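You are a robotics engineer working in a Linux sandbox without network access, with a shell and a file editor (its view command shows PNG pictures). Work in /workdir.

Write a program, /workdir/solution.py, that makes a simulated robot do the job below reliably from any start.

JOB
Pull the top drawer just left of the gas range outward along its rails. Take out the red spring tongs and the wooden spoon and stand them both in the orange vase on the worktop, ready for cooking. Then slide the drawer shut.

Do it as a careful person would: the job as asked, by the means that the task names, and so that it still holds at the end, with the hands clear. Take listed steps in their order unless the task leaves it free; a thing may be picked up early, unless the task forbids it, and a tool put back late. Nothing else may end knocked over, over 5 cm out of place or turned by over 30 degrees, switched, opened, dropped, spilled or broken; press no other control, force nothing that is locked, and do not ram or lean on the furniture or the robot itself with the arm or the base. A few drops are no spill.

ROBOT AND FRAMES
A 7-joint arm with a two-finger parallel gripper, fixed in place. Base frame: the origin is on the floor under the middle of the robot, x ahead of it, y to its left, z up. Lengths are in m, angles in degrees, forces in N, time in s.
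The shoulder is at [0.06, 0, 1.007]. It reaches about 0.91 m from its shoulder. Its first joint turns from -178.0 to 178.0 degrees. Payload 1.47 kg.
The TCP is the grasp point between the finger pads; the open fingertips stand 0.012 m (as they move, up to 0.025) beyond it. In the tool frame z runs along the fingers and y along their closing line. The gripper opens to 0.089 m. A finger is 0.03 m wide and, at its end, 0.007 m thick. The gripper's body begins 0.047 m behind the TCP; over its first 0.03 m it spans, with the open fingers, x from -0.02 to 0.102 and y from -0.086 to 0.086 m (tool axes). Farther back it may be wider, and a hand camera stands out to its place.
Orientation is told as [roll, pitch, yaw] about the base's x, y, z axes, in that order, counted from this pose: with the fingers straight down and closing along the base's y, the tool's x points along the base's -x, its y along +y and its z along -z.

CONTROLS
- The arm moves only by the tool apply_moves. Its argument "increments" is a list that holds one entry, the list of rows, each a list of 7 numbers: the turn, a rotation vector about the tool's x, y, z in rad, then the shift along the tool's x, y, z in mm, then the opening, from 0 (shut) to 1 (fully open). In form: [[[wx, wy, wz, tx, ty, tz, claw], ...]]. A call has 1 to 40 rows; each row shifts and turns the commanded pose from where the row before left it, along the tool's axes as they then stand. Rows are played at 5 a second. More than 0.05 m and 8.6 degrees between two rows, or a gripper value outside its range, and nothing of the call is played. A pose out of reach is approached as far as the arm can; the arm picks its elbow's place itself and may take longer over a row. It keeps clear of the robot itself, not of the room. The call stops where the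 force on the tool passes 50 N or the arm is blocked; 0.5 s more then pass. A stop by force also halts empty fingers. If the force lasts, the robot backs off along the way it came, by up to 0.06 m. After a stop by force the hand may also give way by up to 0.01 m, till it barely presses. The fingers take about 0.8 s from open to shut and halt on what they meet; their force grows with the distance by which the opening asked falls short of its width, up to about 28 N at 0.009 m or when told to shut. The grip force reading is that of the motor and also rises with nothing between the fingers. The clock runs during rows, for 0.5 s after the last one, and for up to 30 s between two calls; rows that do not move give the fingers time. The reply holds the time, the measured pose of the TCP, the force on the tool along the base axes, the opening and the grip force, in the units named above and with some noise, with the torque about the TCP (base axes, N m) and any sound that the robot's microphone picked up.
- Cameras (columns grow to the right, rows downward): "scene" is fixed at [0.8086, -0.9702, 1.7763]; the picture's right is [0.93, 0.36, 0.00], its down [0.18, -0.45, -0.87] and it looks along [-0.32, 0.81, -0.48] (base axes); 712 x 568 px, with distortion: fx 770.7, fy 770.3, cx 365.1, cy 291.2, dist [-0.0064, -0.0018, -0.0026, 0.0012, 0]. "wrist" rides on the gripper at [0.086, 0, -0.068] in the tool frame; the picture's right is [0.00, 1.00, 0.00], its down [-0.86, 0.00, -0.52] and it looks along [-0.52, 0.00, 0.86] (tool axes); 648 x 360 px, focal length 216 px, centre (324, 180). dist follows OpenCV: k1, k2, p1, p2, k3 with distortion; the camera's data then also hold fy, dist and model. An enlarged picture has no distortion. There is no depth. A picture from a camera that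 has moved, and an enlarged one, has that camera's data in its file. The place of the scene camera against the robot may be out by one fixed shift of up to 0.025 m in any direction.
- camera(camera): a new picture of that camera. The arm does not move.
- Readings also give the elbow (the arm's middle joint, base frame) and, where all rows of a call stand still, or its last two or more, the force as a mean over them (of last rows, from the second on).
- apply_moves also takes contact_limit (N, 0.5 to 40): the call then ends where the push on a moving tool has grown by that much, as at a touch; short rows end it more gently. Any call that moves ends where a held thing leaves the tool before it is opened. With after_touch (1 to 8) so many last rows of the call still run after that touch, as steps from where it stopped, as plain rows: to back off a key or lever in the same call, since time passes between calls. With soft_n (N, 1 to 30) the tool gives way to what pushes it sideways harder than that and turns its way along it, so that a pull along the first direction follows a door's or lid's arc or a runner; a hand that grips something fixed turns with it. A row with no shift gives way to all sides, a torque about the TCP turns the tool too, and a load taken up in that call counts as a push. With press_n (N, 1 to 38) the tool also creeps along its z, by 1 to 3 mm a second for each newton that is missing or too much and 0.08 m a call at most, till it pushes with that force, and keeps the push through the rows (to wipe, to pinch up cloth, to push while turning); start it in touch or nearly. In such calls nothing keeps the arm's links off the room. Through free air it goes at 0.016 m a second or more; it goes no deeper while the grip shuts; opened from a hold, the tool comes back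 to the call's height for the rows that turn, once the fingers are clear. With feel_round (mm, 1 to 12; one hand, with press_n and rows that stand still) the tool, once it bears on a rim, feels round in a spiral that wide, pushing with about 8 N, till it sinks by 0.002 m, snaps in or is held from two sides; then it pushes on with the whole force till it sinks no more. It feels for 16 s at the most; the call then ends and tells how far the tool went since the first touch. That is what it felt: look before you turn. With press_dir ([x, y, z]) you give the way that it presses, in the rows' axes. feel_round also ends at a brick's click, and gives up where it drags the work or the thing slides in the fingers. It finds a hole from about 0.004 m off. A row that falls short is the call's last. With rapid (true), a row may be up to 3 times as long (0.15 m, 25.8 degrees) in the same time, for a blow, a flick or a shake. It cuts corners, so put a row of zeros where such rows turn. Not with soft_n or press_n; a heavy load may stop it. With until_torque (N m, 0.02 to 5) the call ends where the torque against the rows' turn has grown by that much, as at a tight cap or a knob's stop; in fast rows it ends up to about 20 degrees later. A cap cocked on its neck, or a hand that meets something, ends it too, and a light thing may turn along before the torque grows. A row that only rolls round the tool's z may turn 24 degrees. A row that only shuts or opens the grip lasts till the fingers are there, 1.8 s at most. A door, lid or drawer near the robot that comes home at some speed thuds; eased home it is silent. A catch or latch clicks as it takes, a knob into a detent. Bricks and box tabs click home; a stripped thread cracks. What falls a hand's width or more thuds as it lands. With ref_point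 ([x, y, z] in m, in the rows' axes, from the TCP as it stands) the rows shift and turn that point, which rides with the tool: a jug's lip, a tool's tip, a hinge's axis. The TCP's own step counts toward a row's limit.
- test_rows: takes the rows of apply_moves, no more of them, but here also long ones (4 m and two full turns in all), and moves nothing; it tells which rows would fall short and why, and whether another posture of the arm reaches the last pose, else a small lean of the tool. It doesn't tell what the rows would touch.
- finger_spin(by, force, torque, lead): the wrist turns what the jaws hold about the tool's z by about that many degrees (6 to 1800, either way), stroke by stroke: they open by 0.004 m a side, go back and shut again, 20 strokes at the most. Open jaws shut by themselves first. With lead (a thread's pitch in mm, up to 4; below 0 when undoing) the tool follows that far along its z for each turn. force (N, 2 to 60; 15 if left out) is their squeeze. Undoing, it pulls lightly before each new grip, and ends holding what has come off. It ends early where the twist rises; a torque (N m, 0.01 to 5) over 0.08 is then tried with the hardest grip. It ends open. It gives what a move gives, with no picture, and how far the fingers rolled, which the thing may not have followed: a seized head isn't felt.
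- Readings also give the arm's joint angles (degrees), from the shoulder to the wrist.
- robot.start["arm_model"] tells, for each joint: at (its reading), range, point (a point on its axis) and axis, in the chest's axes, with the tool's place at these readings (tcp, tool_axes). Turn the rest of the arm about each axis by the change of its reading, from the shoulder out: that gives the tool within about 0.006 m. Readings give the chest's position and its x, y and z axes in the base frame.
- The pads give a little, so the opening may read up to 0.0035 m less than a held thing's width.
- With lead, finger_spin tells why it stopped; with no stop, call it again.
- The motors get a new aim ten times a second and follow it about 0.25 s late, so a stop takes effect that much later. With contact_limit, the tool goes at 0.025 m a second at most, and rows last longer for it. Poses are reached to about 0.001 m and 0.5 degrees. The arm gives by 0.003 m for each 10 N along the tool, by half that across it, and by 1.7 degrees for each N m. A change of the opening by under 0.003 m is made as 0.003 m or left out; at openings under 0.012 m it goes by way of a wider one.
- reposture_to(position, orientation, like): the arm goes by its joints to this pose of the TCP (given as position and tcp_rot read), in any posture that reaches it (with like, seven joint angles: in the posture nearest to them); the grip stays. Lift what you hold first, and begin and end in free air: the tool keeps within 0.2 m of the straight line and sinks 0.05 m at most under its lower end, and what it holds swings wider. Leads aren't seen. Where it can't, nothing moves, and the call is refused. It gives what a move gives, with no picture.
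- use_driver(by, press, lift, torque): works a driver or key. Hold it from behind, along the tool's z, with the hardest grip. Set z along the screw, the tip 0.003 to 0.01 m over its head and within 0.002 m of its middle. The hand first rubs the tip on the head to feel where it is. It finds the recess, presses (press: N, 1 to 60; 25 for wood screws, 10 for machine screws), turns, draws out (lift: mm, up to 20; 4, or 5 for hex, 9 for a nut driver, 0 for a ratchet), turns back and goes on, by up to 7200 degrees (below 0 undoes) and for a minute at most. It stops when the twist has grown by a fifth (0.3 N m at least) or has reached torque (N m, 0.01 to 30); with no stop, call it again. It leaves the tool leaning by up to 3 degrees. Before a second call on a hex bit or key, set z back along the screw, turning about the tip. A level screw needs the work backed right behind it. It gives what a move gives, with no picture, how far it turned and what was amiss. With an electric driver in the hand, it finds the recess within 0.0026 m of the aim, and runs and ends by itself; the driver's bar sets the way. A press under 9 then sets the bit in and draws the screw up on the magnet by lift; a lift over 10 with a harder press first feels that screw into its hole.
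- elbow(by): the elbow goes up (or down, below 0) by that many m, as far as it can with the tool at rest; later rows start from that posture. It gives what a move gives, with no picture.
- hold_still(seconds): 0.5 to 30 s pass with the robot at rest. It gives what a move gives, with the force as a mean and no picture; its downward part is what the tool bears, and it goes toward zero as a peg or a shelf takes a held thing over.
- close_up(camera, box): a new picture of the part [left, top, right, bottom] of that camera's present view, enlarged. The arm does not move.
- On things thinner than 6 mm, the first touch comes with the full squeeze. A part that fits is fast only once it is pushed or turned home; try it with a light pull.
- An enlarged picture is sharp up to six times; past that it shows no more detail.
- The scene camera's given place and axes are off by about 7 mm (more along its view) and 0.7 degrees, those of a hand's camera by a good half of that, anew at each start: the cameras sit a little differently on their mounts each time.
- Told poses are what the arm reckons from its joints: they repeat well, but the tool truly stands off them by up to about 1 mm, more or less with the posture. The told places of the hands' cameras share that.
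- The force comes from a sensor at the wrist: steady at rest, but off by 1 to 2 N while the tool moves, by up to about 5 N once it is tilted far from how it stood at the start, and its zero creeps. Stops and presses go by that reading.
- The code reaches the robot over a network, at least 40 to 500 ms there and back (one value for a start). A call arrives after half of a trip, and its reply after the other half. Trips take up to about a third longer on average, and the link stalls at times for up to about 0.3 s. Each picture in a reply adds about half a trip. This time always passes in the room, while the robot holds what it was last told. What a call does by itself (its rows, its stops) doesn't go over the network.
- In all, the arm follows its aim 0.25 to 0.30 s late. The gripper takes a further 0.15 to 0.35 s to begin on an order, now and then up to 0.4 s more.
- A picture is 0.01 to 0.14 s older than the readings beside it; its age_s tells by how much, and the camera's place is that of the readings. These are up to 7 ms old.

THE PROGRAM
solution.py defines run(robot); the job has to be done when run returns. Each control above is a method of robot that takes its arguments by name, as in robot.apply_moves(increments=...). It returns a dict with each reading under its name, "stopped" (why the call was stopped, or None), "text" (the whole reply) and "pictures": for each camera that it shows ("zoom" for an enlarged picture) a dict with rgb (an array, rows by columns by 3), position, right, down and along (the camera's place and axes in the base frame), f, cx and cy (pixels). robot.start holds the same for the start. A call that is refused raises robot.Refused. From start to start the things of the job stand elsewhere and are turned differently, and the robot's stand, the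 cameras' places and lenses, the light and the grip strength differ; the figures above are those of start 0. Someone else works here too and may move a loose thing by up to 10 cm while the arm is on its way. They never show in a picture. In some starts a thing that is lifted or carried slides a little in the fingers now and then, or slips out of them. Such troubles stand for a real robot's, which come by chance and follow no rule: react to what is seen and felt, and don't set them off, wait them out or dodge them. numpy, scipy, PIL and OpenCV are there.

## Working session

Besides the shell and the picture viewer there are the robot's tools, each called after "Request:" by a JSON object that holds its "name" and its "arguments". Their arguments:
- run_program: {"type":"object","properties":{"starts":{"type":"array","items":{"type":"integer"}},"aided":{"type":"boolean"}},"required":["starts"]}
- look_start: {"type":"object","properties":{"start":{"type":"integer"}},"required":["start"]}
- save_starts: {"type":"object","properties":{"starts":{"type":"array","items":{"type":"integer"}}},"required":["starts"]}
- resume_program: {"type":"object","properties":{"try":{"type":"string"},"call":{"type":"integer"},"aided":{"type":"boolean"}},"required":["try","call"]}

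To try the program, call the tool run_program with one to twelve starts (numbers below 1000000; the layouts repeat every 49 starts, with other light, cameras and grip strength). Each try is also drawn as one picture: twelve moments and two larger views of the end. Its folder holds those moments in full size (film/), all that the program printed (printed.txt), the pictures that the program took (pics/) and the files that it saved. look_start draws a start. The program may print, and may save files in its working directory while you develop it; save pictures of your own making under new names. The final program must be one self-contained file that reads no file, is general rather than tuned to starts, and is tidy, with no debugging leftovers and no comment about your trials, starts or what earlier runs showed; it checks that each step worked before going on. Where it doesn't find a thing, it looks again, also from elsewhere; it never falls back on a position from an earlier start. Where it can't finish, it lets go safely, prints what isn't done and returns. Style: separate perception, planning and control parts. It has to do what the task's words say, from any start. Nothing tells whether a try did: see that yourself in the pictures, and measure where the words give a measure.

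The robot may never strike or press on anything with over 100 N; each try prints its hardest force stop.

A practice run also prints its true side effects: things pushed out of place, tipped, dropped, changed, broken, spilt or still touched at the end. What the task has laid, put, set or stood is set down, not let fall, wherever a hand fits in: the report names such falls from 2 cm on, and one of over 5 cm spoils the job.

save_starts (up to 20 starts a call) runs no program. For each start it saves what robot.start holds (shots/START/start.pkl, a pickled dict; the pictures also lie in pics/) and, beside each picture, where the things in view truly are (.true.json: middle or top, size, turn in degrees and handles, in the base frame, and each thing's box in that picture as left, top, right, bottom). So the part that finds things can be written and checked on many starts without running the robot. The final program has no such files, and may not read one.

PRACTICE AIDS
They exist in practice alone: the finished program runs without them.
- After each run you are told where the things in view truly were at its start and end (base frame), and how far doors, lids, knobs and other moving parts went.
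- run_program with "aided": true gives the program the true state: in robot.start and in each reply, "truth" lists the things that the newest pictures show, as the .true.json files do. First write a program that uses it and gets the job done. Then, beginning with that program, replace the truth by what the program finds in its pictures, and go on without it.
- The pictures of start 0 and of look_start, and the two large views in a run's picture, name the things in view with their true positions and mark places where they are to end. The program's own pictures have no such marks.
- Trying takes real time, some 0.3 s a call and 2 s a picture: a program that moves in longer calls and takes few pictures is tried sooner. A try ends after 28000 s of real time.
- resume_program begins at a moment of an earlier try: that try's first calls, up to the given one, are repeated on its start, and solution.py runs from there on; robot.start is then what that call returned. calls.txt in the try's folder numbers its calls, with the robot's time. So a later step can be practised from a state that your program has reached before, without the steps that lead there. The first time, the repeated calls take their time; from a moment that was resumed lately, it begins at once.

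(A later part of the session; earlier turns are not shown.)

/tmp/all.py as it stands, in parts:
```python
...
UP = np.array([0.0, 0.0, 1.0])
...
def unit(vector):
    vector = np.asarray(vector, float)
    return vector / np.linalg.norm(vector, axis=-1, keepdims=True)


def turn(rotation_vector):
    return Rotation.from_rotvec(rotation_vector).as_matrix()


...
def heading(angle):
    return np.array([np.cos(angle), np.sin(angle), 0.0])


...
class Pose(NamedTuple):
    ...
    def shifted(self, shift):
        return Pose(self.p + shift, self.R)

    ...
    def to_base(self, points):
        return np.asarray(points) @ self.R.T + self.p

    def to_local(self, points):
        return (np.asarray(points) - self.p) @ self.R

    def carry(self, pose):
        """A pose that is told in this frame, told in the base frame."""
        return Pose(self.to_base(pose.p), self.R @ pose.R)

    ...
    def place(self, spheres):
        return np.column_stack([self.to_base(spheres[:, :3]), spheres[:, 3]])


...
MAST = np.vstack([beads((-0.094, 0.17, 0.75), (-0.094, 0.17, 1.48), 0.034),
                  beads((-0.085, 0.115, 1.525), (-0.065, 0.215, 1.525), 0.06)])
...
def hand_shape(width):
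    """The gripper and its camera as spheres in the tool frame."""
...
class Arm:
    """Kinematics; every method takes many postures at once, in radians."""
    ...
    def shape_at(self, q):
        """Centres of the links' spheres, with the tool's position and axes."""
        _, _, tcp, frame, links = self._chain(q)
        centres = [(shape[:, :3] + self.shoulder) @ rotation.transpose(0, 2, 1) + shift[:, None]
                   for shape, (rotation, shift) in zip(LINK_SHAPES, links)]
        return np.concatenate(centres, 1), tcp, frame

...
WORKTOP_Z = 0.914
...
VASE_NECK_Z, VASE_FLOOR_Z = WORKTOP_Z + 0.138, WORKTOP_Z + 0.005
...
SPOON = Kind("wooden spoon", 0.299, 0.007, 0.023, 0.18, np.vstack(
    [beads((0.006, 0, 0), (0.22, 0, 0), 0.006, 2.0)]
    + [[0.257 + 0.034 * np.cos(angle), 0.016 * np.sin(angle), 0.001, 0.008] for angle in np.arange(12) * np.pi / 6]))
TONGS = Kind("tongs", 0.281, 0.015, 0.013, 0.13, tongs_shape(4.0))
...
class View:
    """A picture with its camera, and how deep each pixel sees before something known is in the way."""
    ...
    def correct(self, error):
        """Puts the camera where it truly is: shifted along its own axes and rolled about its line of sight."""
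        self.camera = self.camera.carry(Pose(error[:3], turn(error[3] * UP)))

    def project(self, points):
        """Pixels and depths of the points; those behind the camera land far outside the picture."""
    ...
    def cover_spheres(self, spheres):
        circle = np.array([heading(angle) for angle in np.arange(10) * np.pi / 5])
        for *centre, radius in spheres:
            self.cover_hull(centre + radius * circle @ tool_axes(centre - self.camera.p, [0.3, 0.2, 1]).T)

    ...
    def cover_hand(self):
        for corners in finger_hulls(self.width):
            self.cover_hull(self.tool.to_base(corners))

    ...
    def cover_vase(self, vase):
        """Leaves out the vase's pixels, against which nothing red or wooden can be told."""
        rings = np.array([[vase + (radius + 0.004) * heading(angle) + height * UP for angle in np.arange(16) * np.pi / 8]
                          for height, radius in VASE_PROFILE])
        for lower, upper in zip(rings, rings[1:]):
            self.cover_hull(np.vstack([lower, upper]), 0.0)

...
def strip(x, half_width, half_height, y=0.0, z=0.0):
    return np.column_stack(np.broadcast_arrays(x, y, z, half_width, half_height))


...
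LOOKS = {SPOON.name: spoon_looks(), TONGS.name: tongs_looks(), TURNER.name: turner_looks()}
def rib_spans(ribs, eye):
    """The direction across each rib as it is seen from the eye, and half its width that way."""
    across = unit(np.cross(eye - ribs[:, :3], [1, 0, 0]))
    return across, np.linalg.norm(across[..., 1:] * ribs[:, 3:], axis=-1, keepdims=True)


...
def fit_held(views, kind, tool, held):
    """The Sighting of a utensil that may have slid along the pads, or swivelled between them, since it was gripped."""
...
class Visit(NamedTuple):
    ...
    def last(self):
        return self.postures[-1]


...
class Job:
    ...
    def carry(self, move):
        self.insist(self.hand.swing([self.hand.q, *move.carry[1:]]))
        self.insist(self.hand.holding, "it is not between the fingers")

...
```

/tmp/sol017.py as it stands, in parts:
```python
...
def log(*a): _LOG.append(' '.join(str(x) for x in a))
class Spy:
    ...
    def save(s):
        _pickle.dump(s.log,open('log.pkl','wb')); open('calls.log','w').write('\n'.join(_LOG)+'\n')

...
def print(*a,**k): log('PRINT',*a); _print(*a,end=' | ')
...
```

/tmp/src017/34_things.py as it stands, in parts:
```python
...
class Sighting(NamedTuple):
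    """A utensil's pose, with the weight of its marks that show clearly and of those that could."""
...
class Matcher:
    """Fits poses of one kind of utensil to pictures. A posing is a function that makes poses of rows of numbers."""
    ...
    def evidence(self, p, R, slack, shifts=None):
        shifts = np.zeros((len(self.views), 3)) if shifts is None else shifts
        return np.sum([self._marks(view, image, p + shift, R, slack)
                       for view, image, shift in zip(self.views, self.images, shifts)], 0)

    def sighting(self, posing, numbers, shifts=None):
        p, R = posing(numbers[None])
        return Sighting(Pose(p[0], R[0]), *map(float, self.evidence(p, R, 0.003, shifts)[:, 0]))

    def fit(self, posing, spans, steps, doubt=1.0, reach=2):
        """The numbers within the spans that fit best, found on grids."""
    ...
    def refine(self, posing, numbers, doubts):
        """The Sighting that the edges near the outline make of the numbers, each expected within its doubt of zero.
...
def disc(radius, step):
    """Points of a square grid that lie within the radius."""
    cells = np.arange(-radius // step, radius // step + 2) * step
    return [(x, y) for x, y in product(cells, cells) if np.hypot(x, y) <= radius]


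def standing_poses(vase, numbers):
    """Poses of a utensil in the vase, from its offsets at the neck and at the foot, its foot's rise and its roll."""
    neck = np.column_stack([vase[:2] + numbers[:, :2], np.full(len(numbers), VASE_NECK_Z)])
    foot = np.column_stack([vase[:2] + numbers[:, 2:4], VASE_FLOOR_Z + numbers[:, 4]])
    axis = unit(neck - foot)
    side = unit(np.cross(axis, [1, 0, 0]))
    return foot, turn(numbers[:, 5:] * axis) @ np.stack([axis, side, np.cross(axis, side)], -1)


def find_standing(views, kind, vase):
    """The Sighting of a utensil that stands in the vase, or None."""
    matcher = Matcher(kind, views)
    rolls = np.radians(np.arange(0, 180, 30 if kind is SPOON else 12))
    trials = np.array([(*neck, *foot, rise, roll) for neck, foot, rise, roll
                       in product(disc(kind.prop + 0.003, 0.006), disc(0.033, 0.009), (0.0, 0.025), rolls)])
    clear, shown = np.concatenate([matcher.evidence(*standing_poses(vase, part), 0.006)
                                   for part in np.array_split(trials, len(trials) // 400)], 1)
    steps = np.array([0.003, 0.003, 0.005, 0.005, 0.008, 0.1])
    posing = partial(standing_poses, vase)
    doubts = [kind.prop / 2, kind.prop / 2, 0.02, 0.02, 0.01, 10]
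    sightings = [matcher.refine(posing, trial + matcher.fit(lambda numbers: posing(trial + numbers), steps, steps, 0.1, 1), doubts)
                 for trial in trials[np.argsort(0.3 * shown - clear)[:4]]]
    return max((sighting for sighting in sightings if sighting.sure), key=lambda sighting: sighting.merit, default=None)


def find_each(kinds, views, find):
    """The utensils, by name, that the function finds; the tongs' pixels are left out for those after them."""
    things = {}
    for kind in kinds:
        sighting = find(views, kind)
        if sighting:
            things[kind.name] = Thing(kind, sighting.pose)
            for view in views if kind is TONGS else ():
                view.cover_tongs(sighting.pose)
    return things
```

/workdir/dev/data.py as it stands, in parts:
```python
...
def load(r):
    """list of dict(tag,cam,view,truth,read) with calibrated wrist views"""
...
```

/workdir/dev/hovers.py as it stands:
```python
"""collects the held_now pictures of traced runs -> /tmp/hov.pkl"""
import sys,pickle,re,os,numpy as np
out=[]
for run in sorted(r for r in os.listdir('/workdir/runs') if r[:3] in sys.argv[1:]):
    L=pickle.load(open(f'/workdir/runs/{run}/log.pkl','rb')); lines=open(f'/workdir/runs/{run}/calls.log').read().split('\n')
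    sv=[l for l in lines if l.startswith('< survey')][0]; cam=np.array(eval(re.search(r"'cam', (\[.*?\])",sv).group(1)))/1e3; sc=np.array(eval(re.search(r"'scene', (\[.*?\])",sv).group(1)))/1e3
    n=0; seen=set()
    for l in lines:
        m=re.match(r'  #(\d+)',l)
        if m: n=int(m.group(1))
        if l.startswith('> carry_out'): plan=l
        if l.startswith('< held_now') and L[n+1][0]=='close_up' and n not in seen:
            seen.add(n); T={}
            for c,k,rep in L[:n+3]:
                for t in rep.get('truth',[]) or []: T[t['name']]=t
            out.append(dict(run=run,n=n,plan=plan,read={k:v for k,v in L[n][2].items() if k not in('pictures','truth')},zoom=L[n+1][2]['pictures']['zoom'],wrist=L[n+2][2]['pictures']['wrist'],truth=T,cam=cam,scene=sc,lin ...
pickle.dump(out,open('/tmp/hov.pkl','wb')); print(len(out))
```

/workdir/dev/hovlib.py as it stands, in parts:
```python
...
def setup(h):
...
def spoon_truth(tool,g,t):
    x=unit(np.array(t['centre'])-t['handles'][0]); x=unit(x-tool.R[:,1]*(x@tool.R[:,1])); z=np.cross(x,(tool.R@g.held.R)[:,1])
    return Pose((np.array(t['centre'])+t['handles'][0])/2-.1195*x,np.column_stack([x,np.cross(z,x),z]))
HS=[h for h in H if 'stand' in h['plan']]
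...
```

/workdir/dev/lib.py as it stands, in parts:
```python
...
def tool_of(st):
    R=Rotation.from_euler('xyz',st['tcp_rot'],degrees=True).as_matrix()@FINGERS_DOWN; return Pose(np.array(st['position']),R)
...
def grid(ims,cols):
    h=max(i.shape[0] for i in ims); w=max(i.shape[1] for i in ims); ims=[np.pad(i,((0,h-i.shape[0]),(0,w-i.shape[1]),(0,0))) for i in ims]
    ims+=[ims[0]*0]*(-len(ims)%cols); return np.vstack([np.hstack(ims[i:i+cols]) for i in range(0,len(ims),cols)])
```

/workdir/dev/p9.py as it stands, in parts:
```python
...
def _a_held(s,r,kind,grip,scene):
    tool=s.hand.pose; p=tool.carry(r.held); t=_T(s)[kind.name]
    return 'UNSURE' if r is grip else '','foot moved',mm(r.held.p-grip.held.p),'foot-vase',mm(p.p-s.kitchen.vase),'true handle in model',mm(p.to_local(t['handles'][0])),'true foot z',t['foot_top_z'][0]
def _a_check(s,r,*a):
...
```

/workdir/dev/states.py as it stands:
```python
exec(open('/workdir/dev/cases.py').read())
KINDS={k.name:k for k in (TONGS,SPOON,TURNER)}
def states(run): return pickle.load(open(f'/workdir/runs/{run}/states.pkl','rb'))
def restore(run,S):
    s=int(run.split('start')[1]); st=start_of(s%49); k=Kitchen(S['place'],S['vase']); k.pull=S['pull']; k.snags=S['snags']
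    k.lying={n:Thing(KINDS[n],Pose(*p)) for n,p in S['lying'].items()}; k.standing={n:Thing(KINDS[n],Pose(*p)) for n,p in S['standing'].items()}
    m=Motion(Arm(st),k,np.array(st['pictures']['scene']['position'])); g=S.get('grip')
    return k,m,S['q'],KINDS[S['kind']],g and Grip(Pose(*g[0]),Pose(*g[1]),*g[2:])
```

```bash
cd /workdir; short(){ sed -E "s/q \[[^]]*\]//; s/the force on the tool changed.*//; s/np.float64//; s/\{'contact_limit': 3\}//; s/true handle in model/hdl/; s/ +/ /g"; }; sed -n '/< check_vase/,$p' runs/017_start85/calls.log | grep -E "check_vase \[|< held_now|contact_limit': 3|< try_to|carry_out" | short | cut -c1-150
```

```text
< check_vase [('ton', 'foot', [-19, 1, 3], 'handle', [117, -5, 9], [0.929, 1.2])]
> carry_out ('wooden spoon', 'drag L115 t-0 c-1 r0', 'cost 0.9 0.9')
 #70 apply t152 [0.5213, 0.2028, 0.7574] F [-0.5, -0.3, 0.9] T [0.02, -0.05, 0.0] w 0.0263 STOP stopped in row 4: 
> carry_out ('wooden spoon', 'stand L200 t-10 c1 r0', 'cost 0.8 1.6')
 #86 apply t197 [0.5017, 0.1804, 0.7596] F [-0.4, 0.2, 0.6] T [-0.05, -0.01, -0.01] w 0.0259 STOP stopped in row 4: 
< carry_out RAISES stopped in row 4: the held thing left the tool; the commanded pose is now the measured one
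> carry_out ('wooden spoon', 'stand L200 t-0 c1 r0', 'cost 1.9 1.2')
< carry_out RAISES it does not lie where it was seen
> carry_out ('wooden spoon', 'stand L200 t-0 c-1 r0', 'cost 1.3 1.2')
 #115 apply t270 [0.5776, 0.1145, 0.7573] F [-0.1, -0.1, 1.2] T [0.02, 0.01, 0.0] w 0.0259 STOP stopped in row 4: 
< held_now ('', 'foot moved', [1, 3, -23], 'foot-vase', [-15, 1, 196], 'hdl', [97, -1, -18], 'true foot z', 1.114)
< try_to_stand False
< held_now ('', 'foot moved', [-5, 2, -4], 'foot-vase', [-2, -8, 209], 'hdl', [88, -1, 2], 'true foot z', 1.114)
< held_now ('', 'foot moved', [-2, 1, -2], 'foot-vase', [-15, -9, 193], 'hdl', [92, -1, 4], 'true foot z', 1.102)
 #133 apply t315 [0.7351, 0.3409, 1.1749] F [0.6, 1.9, -0.3] T [0.19, 0.09, -0.15] w 0.0104 STOP stopped in row 10: 
 #135 apply t320 [0.74, 0.3473, 1.1406] F [0.9, 2.9, 1.4] T [0.34, -0.01, -0.08] w 0.0104 STOP stopped in row 4: 
 #137 apply t322 [0.7431, 0.3485, 1.1345] F [0.4, 1.2, 1.1] T [0.04, 0.08, -0.15] w 0.0104 STOP stopped in row 2: 
< held_now ('', 'foot moved', [-1, 1, -3], 'foot-vase', [13, -10, 29], 'hdl', [92, 0, 5], 'true foot z', 0.94)
< try_to_stand False
< held_now ('', 'foot moved', [-1, 5, -49], 'foot-vase', [-33, 10, 196], 'hdl', [97, -2, -11], 'true foot z', 1.112)
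< try_to_stand False
< held_now ('', 'foot moved', [3, 2, -6], 'foot-vase', [26, 6, 210], 'hdl', [96, -1, 12], 'true foot z', 1.119)
< held_now ('', 'foot moved', [2, 3, -8], 'foot-vase', [-13, -9, 198], 'hdl', [95, 0, 10], 'true foot z', 1.11)
 #157 apply t366 [0.7408, 0.3406, 1.181] F [-0.1, 1.6, 1.0] T [0.08, 0.24, -0.11] w 0.0104 STOP stopped in row 10: 
 #159 apply t370 [0.7361, 0.3421, 1.1641] F [0.1, 1.6, 0.4] T [0.09, 0.25, -0.06] w 0.0104 STOP stopped in row 3: 
 #161 apply t372 [0.7314, 0.3428, 1.1574] F [0.1, 1.3, 1.0] T [0.06, 0.18, -0.07] w 0.0104 STOP stopped in row 1: 
 #163 apply t374 [0.7278, 0.3438, 1.1552] F [1.7, 1.1, 0.3] T [0.01, 0.04, -0.11] w 0.0104 STOP stopped in row 1: 
< held_now ('', 'foot moved', [-5, 0, 11], 'foot-vase', [13, -6, 55], 'hdl', [91, 0, 21], 'true foot z', 0.959)
< try_to_stand False
< held_now ('', 'foot moved', [6, 1, -5], 'foot-vase', [-11, -9, 186], 'hdl', [98, -1, 23], 'true foot z', 1.11)
< try_to_stand False
< held_now ('', 'foot moved', [10, 4, -12], 'foot-vase', [-23, -1, 191], 'hdl', [102, 0, 20], 'true foot z', 1.108)
 #179 apply t413 [0.7423, 0.3551, 1.1569] F [0.9, 0.3, 1.4] T [0.03, 0.04, -0.19] w 0.01 STOP stopped in row 11: 
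< held_now ('', 'foot moved', [11, 2, -9], 'foot-vase', [8, -21, 42], 'hdl', [102, -1, 20], 'true foot z', 0.961)
< try_to_stand False
< carry_out RAISES it does not reach the vase's floor
< held_now ('', 'foot moved', [9, 1, -47], 'foot-vase', [-136, 27, 191], 'hdl', [103, 0, 0], 'true foot z', 1.114)
> carry_out ('wooden spoon', 'stand L200 t-10 c-1 r0', 'cost -0.0 2.4')
 #201 apply t469 [0.6612, 0.2439, 0.9409] F [-0.5, -0.3, 0.6] T [0.01, -0.01, 0.02] w 0.0259 STOP stopped in row 4: 
< held_now ('', 'foot moved', [-2, 1, -11], 'foot-vase', [-18, 10, 196], 'hdl', [93, 0, -6], 'true foot z', 1.112)
< held_now ('', 'foot moved', [-2, 1, -11], 'foot-vase', [-5, 8, 197], 'hdl', [92, 0, -5], 'true foot z', 1.112)
 #214 apply t495 [0.7429, 0.3654, 1.168] F [1.1, 1.3, 0.0] T [0.04, 0.08, -0.19] w 0.0111 STOP stopped in row 10: 
< held_now ('', 'foot moved', [-4, 2, -17], 'foot-vase', [-9, -6, 66], 'hdl', [93, -2, -8], 'true foot z', 0.976)
< try_to_stand False
< carry_out RAISES it cannot be stood in the vase as it is held
< held_now ('', 'foot moved', [1, 3, -4], 'foot-vase', [-89, 5, 195], 'hdl', [94, 0, -1], 'true foot z', 1.112)
> carry_out ('wooden spoon', 'stand L190 t-0 c-1 r0', 'cost -0.0 2.2')
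 #235 apply t548 [0.656, 0.2472, 0.9388] F [0.1, 0.4, 0.3] T [-0.04, 0.03, 0.0] w 0.0263 STOP stopped in row 4: 
< held_now ('', 'foot moved', [1, 0, -9], 'foot-vase', [-1, -5, 195], 'hdl', [92, 0, -6], 'true foot z', 1.111)
< try_to_stand False
< held_now ('', 'foot moved', [1, 2, -7], 'foot-vase', [11, -6, 197], 'hdl', [91, -1, -6], 'true foot z', 1.112)
< try_to_stand False
< held_now ('', 'foot moved', [2, 2, -5], 'foot-vase', [10, -7, 195], 'hdl', [92, -1, -5], 'true foot z', 1.111)
 #257 apply t596 [0.7678, 0.3251, 1.1058] F [-0.8, 2.5, -0.9] T [0.09, 0.11, -0.22] w 0.0107 STOP stopped in row 13: 
< held_now ('UNSURE', 'foot moved', [0, 0, 0], 'foot-vase', [21, -22, 4], 'hdl', [92, 0, -1], 'true foot z', 0.918)
< try_to_stand True
< check_vase [('ton', 'foot', [-33, -31, 5], 'handle', [116, 0, -6], [0.921, 1.194]), ('woo', 'foot', [34, -14, 8], 'handle', [87, -7, 6], [0.911, 1.2
```

```bash
cd /workdir; cat dev/stands.py; python3 - <<'E'
import pickle,os,re,numpy as np
for run in sorted(r for r in os.listdir('runs') if r[:3] in ('017',))[:12]:
    L=pickle.load(open(f'runs/{run}/log.pkl','rb')); T={}
    seen=0
    for c,k,rep in L:
        for t in rep.get('truth',[]) or []:
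            T[t['name']]=t
        t=T.get('tongs')
        if t and t['foot_top_z'][0]<.94 and t['foot_top_z'][1]>1.15:
            seen+=1
            if seen==12:
                v=np.array(T['vase']['centre']); print(run[4:],'c',np.round((t['centre']-v)*1e3),'h',np.round((t['handles'][0]-v)*1e3),t['yaw'],t['tilt'],t['foot_top_z'],{k:x for k,x in t.items() if k not in('centre','handles','yaw','tilt','foot_top_z','name')} if run.endswith('81') else '')
    print('   ',[re.sub(r", \[0\.9.*",'',l.strip())[14:] for l in open(f'runs/{run}/calls.log') if l.startswith('< check_vase')][0])
E
```

```text
"""collects the check_vase pictures of traced runs -> /tmp/std.pkl"""
import sys,pickle,re,os,numpy as np
out=[]
for run in sorted(r for r in os.listdir('/workdir/runs') if r[:3] in sys.argv[1:]):
    L=pickle.load(open(f'/workdir/runs/{run}/log.pkl','rb')); lines=open(f'/workdir/runs/{run}/calls.log').read().split('\n')
    sv=[l for l in lines if l.startswith('< survey')][0]; cam=np.array(eval(re.search(r"'cam', (\[.*?\])",sv).group(1)))/1e3; sc=np.array(eval(re.search(r"'scene', (\[.*?\])",sv).group(1)))/1e3
    n=0
    for l in lines:
        m=re.match(r'  #(\d+)',l)
        if m: n=int(m.group(1))
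        if l.startswith('< check_vase') and L[n+1][0]=='close_up':
            T={}
            for c,k,rep in L[:n+3]:
                for t in rep.get('truth',[]) or []: T[t['name']]=t
            out.append(dict(run=run,n=n,read={k:v for k,v in L[n][2].items() if k not in('pictures','truth')},zoom=L[n+1][2]['pictures']['zoom'],wrist=L[n+2][2]['pictures']['wrist'],truth=T,cam=cam,scene=sc,line=l))
pickle.dump(out,open('/tmp/std.pkl','wb')); print(len(out))
start81 c [-2. 17. 61.] h [ 4.  1. 30.] 46.0 78 [0.926, 1.196] {'size': [0.269, 0.045, 0.03]}
    ('ton', 'foot', [-3, -14, 1], 'handle', [116, 4, 6]
start85 c [13. 13. 64.] h [ 6.  0. 32.] -19.0 85 [0.929, 1.2] 
    ('ton', 'foot', [-19, 1, 3], 'handle', [117, -5, 9]
start86 c [-16.  10.  62.] h [-1.  4. 30.] 93.0 78 [0.927, 1.196] 
    ('ton', 'foot', [-5, -17, 5], 'handle', [113, -1, 1]
start87 c [-1. 17. 63.] h [ 4.  3. 32.] 36.0 82 [0.928, 1.199] 
    ('ton', 'foot', [-23, -14, 3], 'handle', [119, 1, -7]
start88 c [ 0. 17. 62.] h [ 3.  2. 31.] 32.0 80 [0.927, 1.197] 
    ('ton', 'foot', [-28, -19, 6], 'handle', [117, -1, -10]
start89 c [-15.   8.  62.] h [ 0.  3. 31.] 90.0 79 [0.927, 1.197] 
    ('ton', 'foot', [4, -21, 4], 'handle', [116, 2, -1]
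start90 c [ 5. 18. 63.] h [ 5.  2. 31.] 20.0 81 [0.927, 1.198] 
    ('ton', 'foot', [-21, -6, 6], 'handle', [114, -3, -4]
start91 c [18. -3. 62.] h [ 1. -3. 31.] -63.0 79 [0.926, 1.197] 
    ('ton', 'foot', [-13, 24, 6], 'handle', [116, -1, 8]
start92 c [-10.  15.  59.] h [-1.  0. 28.] 60.0 73 [0.925, 1.192] 
    ('ton', 'foot', [-25, -45, 7], 'handle', [119, 1, -11]
start95 c [16.  8. 59.] h [ 0.  1. 28.] -35.0 73 [0.925, 1.192] 
    ('ton', 'foot', [-29, 14, 8], 'handle', [116, -9, 11]
start96 c [ 9. 15. 62.] h [ 6. -1. 31.] 13.0 79 [0.926, 1.197] 
    ('ton', 'foot', [-37, -11, 7], 'handle', [118, 2, -13]
start97 c [16.  6. 63.] h [ 4. -4. 31.] -33.0 82 [0.928, 1.198] 
    ('ton', 'foot', [-11, 14, 4], 'handle', [115, 5, 2]
```

```bash
cd /workdir; python3 dev/stands.py 014 015 017; cat > dev/stdlib.py <<'E'
exec(open('/workdir/dev/states.py').read())
H=pickle.load(open('/tmp/std.pkl','rb'))
def true_standing(t,kind):
    a,e=np.radians([t['yaw'],t['tilt']]); x=np.cos(e)*heading(a)+np.sin(e)*UP; h=np.array(t['handles'][0]); c=np.array(t['centre'])
    if kind is SPOON:
        x=unit(c-h); y=unit(np.cross(UP,x)); return Pose(h-.09*x,np.column_stack([x,y,np.cross(x,y)]))
    y=unit((c-h)-x*(x@(c-h))); return Pose(h-.117*x,np.column_stack([x,y,np.cross(x,y)]))
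def views_of(h):
    tool=tool_of(h['read']); w=h['read']['grip_width']; s=int(h['run'].split('start')[1]); arm=Arm(start_of(s%49))
    W=View(h['wrist'],tool,w); W.correct(h['cam']); W.cover_hand(); Z=View(h['zoom']); Z.camera=Z.camera.shifted(h['scene'])
    Z.cover_spheres(np.vstack([np.column_stack([arm.shape_at(np.radians(h['read']['joint angles'])[None])[0][0],arm.radii]),tool.place(hand_shape(w)),MAST]))
    vase=np.array([*h['truth']['vase']['centre'][:2],WORKTOP_Z])
    for v in (W,Z): v.cover_vase(vase)
    return Z,W,vase
def neck_of(P): return P.p+P.R[:,0]*(VASE_NECK_Z-P.p[2])/P.R[2,0]
E
cat > /tmp/t_std.py <<'E'
exec(open('/workdir/dev/stdlib.py').read())
for h in H:
    if "'woo'" in h['line'] or "'ton'" not in h['line']: continue
    t=h['truth']['tongs']; P=true_standing(t,TONGS); vase=np.array([*h['truth']['vase']['centre'][:2],WORKTOP_Z])
    n=unit(P.R[:,2]*[1,1,0]); n*=np.sign(n@P.R[:,0]); l=np.cross(UP,n); B=np.column_stack([n,l])
    c=np.array(t['centre'])-t['handles'][0]
    print(h['run'][4:],'tilt',t['tilt'],'neck',np.round((neck_of(P)-vase)@B*1e3),'foot',np.round((P.p-vase)@B*1e3),round(P.p[2],3),'c',np.round(c@P.R*1e3),end=' | ' if H.index(h)%2 else '\n')
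E
python3 /tmp/t_std.py
```

```text
61
start57 tilt 83 neck [11. -1.] foot [-5.  3.] 0.916 c [32. 15.  0.]
start59 tilt 83 neck [8. 1.] foot [-9.  0.] 0.916 c [31. 14.  0.]
start60 tilt 80 neck [10.  2.] foot [-13.   8.] 0.916 c [32. 15.  0.] | start61 tilt 82 neck [11. -0.] foot [-8. -1.] 0.916 c [31. 15. -0.] | start64 tilt 82 neck [8. 0.] foot [-11.   1.] 0.916 c [31. 15. -0.] | start65 tilt 81 neck [9. 1.] foot [-13.   2.] 0.915 c [32. 15. -0.] | start68 tilt 85 neck [ 8. -0.] foot [-3. -1.] 0.915 c [32. 14.  0.]
start70 tilt 83 neck [8. 1.] foot [-9.  2.] 0.916 c [31. 15. -0.] | start71 tilt 83 neck [10.  1.] foot [-7.  1.] 0.916 c [31. 15.  0.]
start72 tilt 80 neck [8. 1.] foot [-16.  -3.] 0.916 c [32. 14. -0.]
start76 tilt 80 neck [10.  1.] foot [-14.  -2.] 0.916 c [32. 15. -0.]
start77 tilt 82 neck [10. -1.] foot [-9. -0.] 0.916 c [31. 15.  0.] | start107 tilt 80 neck [10. -1.] foot [-14.  -2.] 0.916 c [32. 15.  0.]
start112 tilt 83 neck [9. 1.] foot [-6.  7.] 0.916 c [32. 14. -0.]
start118 tilt 78 neck [ 9. -1.] foot [-19.  -4.] 0.916 c [32. 15.  0.]
start124 tilt 82 neck [8. 2.] foot [-11.   1.] 0.916 c [31. 14. -0.]
start127 tilt 79 neck [ 7. -0.] foot [-19.  -4.] 0.915 c [32. 15.  0.]
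start128 tilt 77 neck [ 9. -1.] foot [-22.  -7.] 0.915 c [32. 14.  0.]
start129 tilt 78 neck [ 8. -1.] foot [-21.  -3.] 0.916 c [32. 14.  0.]
start131 tilt 78 neck [10. -0.] foot [-19.  -1.] 0.916 c [32. 15. -0.]
start133 tilt 78 neck [8. 1.] foot [-21.   3.] 0.916 c [33. 14. -0.]
start135 tilt 80 neck [ 8. -2.] foot [-14. -10.] 0.916 c [31. 15. -0.]
start81 tilt 78 neck [ 8. -2.] foot [-21.  -3.] 0.916 c [32. 15.  0.] | start85 tilt 85 neck [7. 2.] foot [-4.  2.] 0.915 c [32. 15. -0.] | start86 tilt 78 neck [9. 1.] foot [-20.   1.] 0.916 c [33. 15.  0.] | start87 tilt 82 neck [ 8. -0.] foot [-11.   0.] 0.916 c [31. 14.  0.] | start88 tilt 80 neck [7. 0.] foot [-17.   0.] 0.916 c [31. 14. -0.] | start89 tilt 79 neck [ 7. -0.] foot [-19.   1.] 0.916 c [31. 15. -0.] | start90 tilt 81 neck [9. 0.] foot [-13.  -0.] 0.915 c [32. 15.  0.] | start91 tilt 79 neck [7. 0.] foot [-19.  -3.] 0.916 c [32. 15. -0.] | start92 tilt 73 neck [7. 0.] foot [-35.   3.] 0.916 c [32. 15.  0.] | start95 tilt 73 neck [7. 1.] foot [-35.   2.] 0.916 c [32. 15. -0.] | start96 tilt 79 neck [10. -2.] foot [-17.  -3.] 0.916 c [32. 15. -0.] | start97 tilt 82 neck [ 8. -1.] foot [-11.  -1.] 0.915 c [32. 15.  0.] | 
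```

```bash
cd /workdir; python3 - <<'E'
s=open('src/34_things.py').read()
a=s.index('def standing_poses'); b=s.index('def find_each')
s=s[:a]+'''def standing_poses(vase, numbers):
    """Poses of a utensil in the vase.

    They are given by its offsets (ahead and aside) at the neck and at the foot, its foot's rise and the way it faces.
    """
    ahead, aside = turn(numbers[:, 5:] * UP).transpose(2, 0, 1)[:2]
    neck = vase + numbers[:, 0:1] * ahead + numbers[:, 1:2] * aside + (VASE_NECK_Z - WORKTOP_Z) * UP
    foot = vase + numbers[:, 2:3] * ahead + numbers[:, 3:4] * aside + (VASE_FLOOR_Z - WORKTOP_Z + numbers[:, 4:5]) * UP
    axis = unit(neck - foot)
    side = unit(np.cross(ahead, axis))
    return foot, np.stack([axis, side, np.cross(axis, side)], -1)


def fit_leaning_tongs(matcher, vase, pose):
    """The Sighting of tongs, near the pose, that lean freely: with both arms against the vase's neck."""
    lean = pose.R[:, 2] * -np.sign(pose.R[2, 2])
    usual = np.array([0.0085, 0, -0.016, 0, -0.003, np.arctan2(lean[1], lean[0])])
    free = np.eye(6)[[2, 3, 5]]
    start = matcher.fit(lambda numbers: standing_poses(vase, usual + numbers @ free), [0.02, 0.01, 0.3], [0.004, 0.003, 0.05])
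    return matcher.refine(lambda numbers: standing_poses(vase, usual + numbers), start @ free,
                          [0.001, 0.001, 0.008, 0.004, 0.0007, 0.3])


def find_standing(views, kind, vase):
    """The Sighting of a utensil that stands in the vase, or None."""
    matcher = Matcher(kind, views)
    facings = np.radians(np.arange(0, 180, 30 if kind is SPOON else 12))
    trials = np.array([(*neck, *foot, rise, facing) for neck, foot, rise, facing
                       in product(disc(kind.prop + 0.003, 0.006), disc(0.033, 0.009), (0.0, 0.025), facings)])
    clear, shown = np.concatenate([matcher.evidence(*standing_poses(vase, part), 0.006)
                                   for part in np.array_split(trials, len(trials) // 400)], 1)
    steps = np.array([0.003, 0.003, 0.005, 0.005, 0.008, 0.1])
    posing = partial(standing_poses, vase)
    doubts = [kind.prop / 2, kind.prop / 2, 0.02, 0.02, 0.01, 10]
    sightings = [matcher.refine(posing, trial + matcher.fit(lambda numbers: posing(trial + numbers), steps, steps, 0.1, 1), doubts)
                 for trial in trials[np.argsort(0.3 * shown - clear)[:4]]]
    best = max((sighting for sighting in sightings if sighting.sure), key=lambda sighting: sighting.merit, default=None)
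    leaning = best and kind is TONGS and fit_leaning_tongs(matcher, vase, best.pose)
    return leaning if leaning and leaning.merit > best.merit - 0.15 * best.shown else best


'''+s[b:]
open('src/34_things.py','w').write(s)
E
cat > /tmp/t_std2.py <<'E'
exec(open('/workdir/dev/stdlib.py').read())
_f=fit_leaning_tongs; last={}
def fit_leaning_tongs(m,v,p):
    r=_f(m,v,p); last['gen']=Sighting(p,*m.evidence(p.p[None],p.R[None],.003)[:,0]); last['lean']=r; return r
E=[]
for j,h in enumerate([h for h in H if "'woo'" not in h['line'] and "'ton'" in h['line']][int(sys.argv[1])::2]):
    t=h['truth']['tongs']; P=true_standing(t,TONGS); Z,W,vase=views_of(h)
    vase=vase+[*np.random.default_rng(j).normal(0,.0013,2),0]
    r=find_standing([Z,W],TONGS,vase); o=[]
    for s in (last['gen'],last['lean']):
        e=P.to_local(s.pose.to_base([[0,0,0],[.133,0,0],[.27,0,0]]))[:,1:]; rot=np.degrees(np.arcsin(s.pose.R[:,1]@P.R[:,2]))
        o.append('%s r%.0f m%.0f/%.0f'%(str(np.round(e*1e3).astype(int).tolist()).replace(' ',''),rot,s.merit,s.shown))
    print(h['run'][9:],' -> '.join(o),'' if r is last['lean'] else 'GENERIC',flush=True)
E
(OMP_NUM_THREADS=1 python3 /tmp/t_std2.py 0 > /tmp/o0 &  OMP_NUM_THREADS=1 python3 /tmp/t_std2.py 1 > /tmp/o1; wait); cat /tmp/o0 /tmp/o1
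```

```text
57 [[2,9],[3,4],[3,-1]] r-3 m23/59 -> [[-2,6],[1,2],[4,-1]] r3 m22/61 
60 [[-3,3],[-3,2],[-3,1]] r0 m10/44 -> [[-3,4],[-3,2],[-2,1]] r0 m13/46 
64 [[1,7],[1,4],[1,1]] r1 m7/63 -> [[-1,-3],[0,-1],[1,1]] r-1 m28/64 
68 [[1,20],[-2,9],[-5,-3]] r1 m14/60 -> [[-1,6],[-4,0],[-7,-6]] r1 m26/59 
71 [[-4,10],[0,3],[3,-3]] r2 m16/52 -> [[-5,7],[-1,2],[3,-3]] r-2 m17/53 
76 [[1,16],[1,8],[1,-1]] r-1 m-22/68 -> [[2,6],[1,3],[1,0]] r-2 m29/65 
107 [[4,7],[3,6],[3,5]] r-4 m24/60 -> [[2,-4],[3,0],[3,4]] r4 m25/60 
118 [[1,14],[1,4],[0,-6]] r1 m19/66 -> [[2,2],[1,0],[0,-2]] r0 m29/66 
127 [[0,14],[-1,6],[-1,-2]] r2 m19/64 -> [[5,5],[2,1],[-2,-3]] r1 m25/63 
129 [[0,10],[0,4],[-1,-2]] r2 m29/66 -> [[2,1],[1,0],[-1,-1]] r2 m29/65 
133 [[1,12],[0,3],[-1,-5]] r0 m-23/69 -> [[2,1],[1,-1],[0,-3]] r-0 m30/70 
81 [[-3,-11],[-3,-5],[-4,1]] r0 m20/59 -> [[7,-5],[2,-2],[-3,2]] r0 m17/61 
86 [[6,-6],[1,-4],[-4,-1]] r-2 m17/46 -> [[2,-4],[0,-2],[-3,0]] r-2 m18/46 
88 [[-3,18],[0,9],[3,-1]] r-2 m9/53 -> [[-10,-1],[-3,-1],[3,0]] r-2 m14/51 
90 [[-1,4],[2,1],[5,-3]] r1 m27/64 -> [[-6,0],[-1,0],[3,0]] r2 m22/66 
92 [[0,18],[0,10],[-1,2]] r-2 m2/67 -> [[1,1],[0,1],[0,0]] r0 m22/61 
96 [[-1,22],[-1,11],[-1,-1]] r2 m1/68 -> [[4,2],[3,2],[1,2]] r4 m19/65 
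59 [[1,7],[0,3],[-2,-2]] r-4 m16/63 -> [[1,2],[-1,-1],[-2,-4]] r-4 m28/66 
61 [[1,16],[0,7],[-1,-3]] r-1 m30/67 -> [[3,5],[1,2],[-1,-2]] r-2 m30/68 
65 [[7,10],[4,5],[1,0]] r0 m22/62 -> [[-2,0],[0,0],[1,0]] r-1 m26/61 
70 [[-3,9],[-1,3],[1,-4]] r-0 m22/67 -> [[-8,6],[-4,1],[0,-6]] r-0 m28/67 
72 [[-1,13],[0,3],[1,-6]] r-1 m29/66 -> [[1,2],[1,-1],[1,-4]] r-2 m29/65 
77 [[-1,12],[0,5],[1,-1]] r2 m26/62 -> [[-3,6],[-1,3],[1,-1]] r2 m26/62 
112 [[1,17],[-1,7],[-3,-4]] r1 m-14/62 -> [[-4,5],[-4,0],[-4,-4]] r2 m27/60 
124 [[-2,13],[-1,5],[0,-4]] r-3 m27/66 -> [[-1,2],[-1,0],[0,-2]] r-1 m28/66 
128 [[-1,10],[-1,5],[0,0]] r-1 m14/63 -> [[-1,5],[-1,2],[0,0]] r1 m14/63 
131 [[4,12],[0,3],[-4,-7]] r2 m10/65 -> [[3,5],[1,1],[-1,-4]] r1 m15/65 
135 [[-1,16],[-1,5],[0,-6]] r-2 m6/54 -> [[6,8],[3,1],[0,-5]] r-2 m24/55 
85 [[-7,16],[-5,10],[-3,4]] r-2 m-11/56 -> [[0,4],[0,0],[0,-4]] r-1 m13/58 
87 [[0,15],[0,6],[-1,-2]] r-2 m19/61 -> [[2,2],[1,-1],[-1,-4]] r-2 m28/62 
89 [[-4,6],[-3,1],[-2,-4]] r-1 m10/52 -> [[-3,5],[-2,2],[0,-1]] r-1 m21/51 
91 [[-2,7],[-1,4],[1,2]] r-3 m6/63 -> [[-1,-8],[0,-3],[1,2]] r1 m15/63 
95 [[-6,-6],[-8,-2],[-10,3]] r0 m14/35 -> [[1,-5],[-3,-1],[-7,2]] r-1 m15/34 
97 [[0,8],[1,5],[2,2]] r-1 m5/58 -> [[1,2],[1,1],[2,1]] r-3 m12/57 
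```

```bash
cd /workdir; python3 dev/hovers.py 014 015 017; cat > /tmp/t_held.py <<'E'
exec(open('/workdir/dev/hovlib.py').read())
last=None
for h in [h for h in HS if 'spoon' in h['plan']][int(sys.argv[1])::2]:
    kind,tool,W,Z,g,vase,t=setup(h)
    if g is None: continue
    P=true=spoon_truth(tool,g,t)
    if P.p[2]<1.09: continue
    nom=tool.carry(g.held); s=fit_held([Z,W],kind,tool,g.held)
    side=abs(unit(tool.p-Z.camera.p)@tool.R[:,1]); e=lambda Q:str(np.round(nom.to_local(Q.p)*1e3).astype(int).tolist()).replace(' ','')
    err=np.round((s.pose.p-P.p)@nom.R*1e3).astype(int)
    print('%s#%d %s side%.2f true%s err%s'%(h['run'][9:],h['n'],h['plan'].split("stand ")[1].split(' r')[0],side,e(P),str(err.tolist()).replace(' ','')),'' if s.sure else 'UNSURE',flush=True)
E
(OMP_NUM_THREADS=1 python3 /tmp/t_held.py 0 > /tmp/o0 &  OMP_NUM_THREADS=1 python3 /tmp/t_held.py 1 > /tmp/o1; wait); cat /tmp/o0 /tmp/o1 | sort -t'#' -k1,1n -k2,2n | paste - - 
```

```text
222
57#107 L190 t30 c1 side0.89 true[-2,0,-3] err[1,4,7] 	60#77 L200 t-10 c-1 side0.69 true[0,-1,-3] err[-3,-2,5] 
61#92 L200 t10 c1 side0.18 true[4,1,-12] err[0,0,18] 	64#124 L200 t-10 c-1 side0.78 true[5,0,-40] err[-5,0,5] 
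64#127 L200 t-10 c-1 side0.78 true[6,0,-40] err[-5,-1,5] 	71#112 L200 t-10 c-1 side0.58 true[-1,-1,0] err[-2,0,1] 
72#156 L200 t30 c1 side0.42 true[6,-2,2] err[2,2,0] 	76#104 L200 t-10 c-1 side0.04 true[3,-1,0] err[2,1,2] 
76#107 L200 t-10 c-1 side0.03 true[3,-2,1] err[2,0,0] 	76#110 L200 t-10 c-1 side0.04 true[3,-2,0] err[6,2,-10] 
76#119 L200 t-10 c-1 side0.13 true[4,-2,14] err[4,0,1] 	76#122 L200 t-10 c-1 side0.13 true[4,-1,12] err[4,0,0] 
76#149 L190 t-10 c-1 side0.37 true[-5,-2,-6] err[3,1,4] 	76#158 L190 t-10 c-1 side0.03 true[-7,-2,-17] err[3,0,3] 
76#189 L200 t10 c1 side0.12 true[2,-1,-1] err[2,-1,-1] 	76#192 L200 t10 c1 side0.12 true[1,-1,-1] err[3,0,0] 
76#198 L200 t10 c1 side0.13 true[3,-1,11] err[2,1,-7] 	81#112 L200 t-10 c-1 side0.85 true[2,0,-2] err[-8,-1,1] 
81#123 L200 t-10 c-1 side0.84 true[3,0,5] err[-8,0,2] 	85#122 L200 t-0 c-1 side0.08 true[4,0,-13] err[-2,2,8] 
85#127 L200 t-0 c-1 side0.47 true[3,0,3] err[1,2,0] 	85#130 L200 t-0 c-1 side0.34 true[4,0,5] err[-3,3,2] 
85#143 L200 t-0 c-1 side0.13 true[3,0,15] err[-2,6,32] 	85#151 L200 t-0 c-1 side0.71 true[3,0,15] err[-3,4,-8] 
85#154 L200 t-0 c-1 side0.68 true[4,1,13] err[-6,2,-4] 	85#169 L200 t-0 c-1 side0.37 true[2,-1,25] err[-8,3,-18] 
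85#176 L200 t-0 c-1 side0.16 true[3,0,27] err[-4,4,48] 	85#182 L200 t-0 c-1 side0.12 true[3,1,24] err[-11,0,24] 
85#208 L200 t-10 c-1 side0.39 true[2,0,-1] err[-4,3,8] 	85#211 L200 t-10 c-1 side0.38 true[2,0,-1] err[-4,2,9] 
85#217 L200 t-10 c-1 side0.39 true[2,1,-1] err[-3,2,6] 	85#242 L190 t-0 c-1 side0.08 true[1,0,-3] err[-2,1,13] 
85#248 L190 t-0 c-1 side0.13 true[1,0,-5] err[-3,2,8] 	85#254 L190 t-0 c-1 side0.13 true[0,0,-6] err[-1,2,12] 
86#128 L200 t-0 c1 side0.76 true[-1,2,-2] err[2,-1,-2] 	87#92 L200 t-0 c-1 side0.69 true[3,0,0] err[-3,-1,3] 
87#95 L200 t-0 c-1 side0.68 true[2,0,0] err[3,0,0] 	88#111 L200 t-10 c1 side0.64 true[3,-3,-3] err[0,1,1] 
89#77 L200 t-0 c-1 side0.82 true[0,0,-1] err[0,-1,-3] 	90#141 L200 t-0 c1 side0.89 true[1,-1,-1] err[1,-1,5] 
91#112 L190 t-0 c-1 side0.38 true[1,-1,-3] err[2,0,-6] 	91#115 L190 t-0 c-1 side0.21 true[1,-1,-3] err[-3,1,4] 
92#187 L200 t-10 c1 side0.49 true[3,0,-14] err[0,-2,-6] 	92#192 L200 t-10 c1 side0.63 true[3,0,-16] err[0,-3,-5] 
95#137 L200 t-20 c1 side0.56 true[0,-1,-2] err[1,-1,4] 	95#142 L200 t-20 c1 side0.62 true[0,-1,-2] err[1,-1,4] 
96#110 L200 t-0 c-1 side0.48 true[3,0,-14] err[-1,1,1] 	96#113 L200 t-0 c-1 side0.35 true[3,0,-13] err[-2,2,0] 
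97#90 L200 t-10 c-1 side0.26 true[2,-1,-1] err[4,2,3] 	97#96 L200 t-10 c-1 side0.71 true[2,-1,-1] err[-5,2,2] 
97#106 L200 t-10 c-1 side0.54 true[3,-1,2] err[3,1,2] 	97#113 L200 t-10 c-1 side0.86 true[2,0,2] err[-7,0,3] 
97#130 L200 t-10 c-1 side0.26 true[2,0,9] err[6,0,-1] 	97#135 L200 t-10 c-1 side0.85 true[2,0,8] err[-9,-1,4] 
97#138 L200 t-10 c-1 side0.88 true[2,0,7] err[-6,0,4] 	107#66 L200 t-0 c-1 side0.69 true[2,-1,0] err[2,1,5] 
112#96 L200 t-0 c-1 side0.33 true[0,0,-3] err[0,-1,3] 	112#137 L200 t10 c1 side0.33 true[0,0,-2] err[1,1,-3] 
112#146 L200 t10 c1 side0.25 true[1,0,0] err[2,1,-3] 	112#155 L200 t10 c1 side0.23 true[1,0,-1] err[2,0,1] 
112#164 L200 t10 c1 side0.17 true[2,0,0] err[2,1,-5] 	112#173 L200 t10 c1 side0.34 true[1,0,-2] err[1,0,-1] 
112#176 L200 t10 c1 side0.18 true[2,1,0] err[1,-2,-2] 	112#179 L200 t10 c1 side0.22 true[0,-1,-1] err[2,1,3] 
112#188 L200 t10 c1 side0.27 true[2,0,-1] err[2,-1,1] 	112#215 L200 t-0 c1 side0.32 true[0,0,0] err[1,0,-3] 
112#218 L200 t-0 c1 side0.24 true[1,0,-1] err[1,0,1] 	112#221 L200 t-0 c1 side0.30 true[1,0,-3] err[2,0,4] 
112#230 L200 t-0 c1 side0.37 true[1,0,1] err[1,0,-2] 	118#112 L200 t20 c-1 side0.81 true[3,-1,-4] err[1,2,3] 
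124#133 L200 t-0 c-1 side0.29 true[0,-1,-1] err[4,0,8] 	127#90 L200 t10 c1 side0.75 true[6,0,-26] err[0,-1,5] 
127#93 L200 t10 c1 side0.75 true[6,0,-24] err[0,1,5] 	128#119 L200 t-0 c-1 side0.52 true[1,0,-1] err[-1,-1,1] 
129#102 L200 t-0 c-1 side0.09 true[2,0,-3] err[5,1,-1] 	131#99 L200 t-0 c-1 side0.16 true[1,-1,0] err[-2,0,-3] 
133#102 L200 t-0 c-1 side0.32 true[1,-1,-1] err[6,1,0] 	
```

```bash
cd /workdir; cat > /tmp/t_held2.py <<'E'
exec(open('/workdir/dev/hovlib.py').read())
ims=[]
for n in (176,242):
    h=[h for h in HS if h['run']=='017_start85' and h['n']==n][0]
    kind,tool,W,Z,g,vase,t=setup(h); P=spoon_truth(tool,g,t); s=fit_held([Z,W],kind,tool,g.held)
    for v in (Z,W):
        im=v.rgb.copy()
        for Q,col in ((P,(0,255,0)),(s.pose,(255,0,255))):
            ribs=LOOKS[kind.name].ribs; ac,hf=rib_spans(ribs,Q.to_local(v.camera.p))
            for sd in (-1,1):
                for p in v.project(Q.to_base(ribs[:,:3]+sd*ac*hf))[0]: cv2.circle(im,tuple(np.round(p).astype(int).tolist()),1,col,-1)
        im=np.where(np.isfinite(v.depth)[...,None],(im*.75).astype(np.uint8),im)
        ims.append(im[:420,:648] if v is Z else im); print(im.shape)
save('/tmp/v/held.png',grid(ims,2))
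E
OMP_NUM_THREADS=1 python3 /tmp/t_held2.py
```

```text
(571, 712, 3)
(360, 648, 3)
(571, 712, 3)
(360, 648, 3)
```

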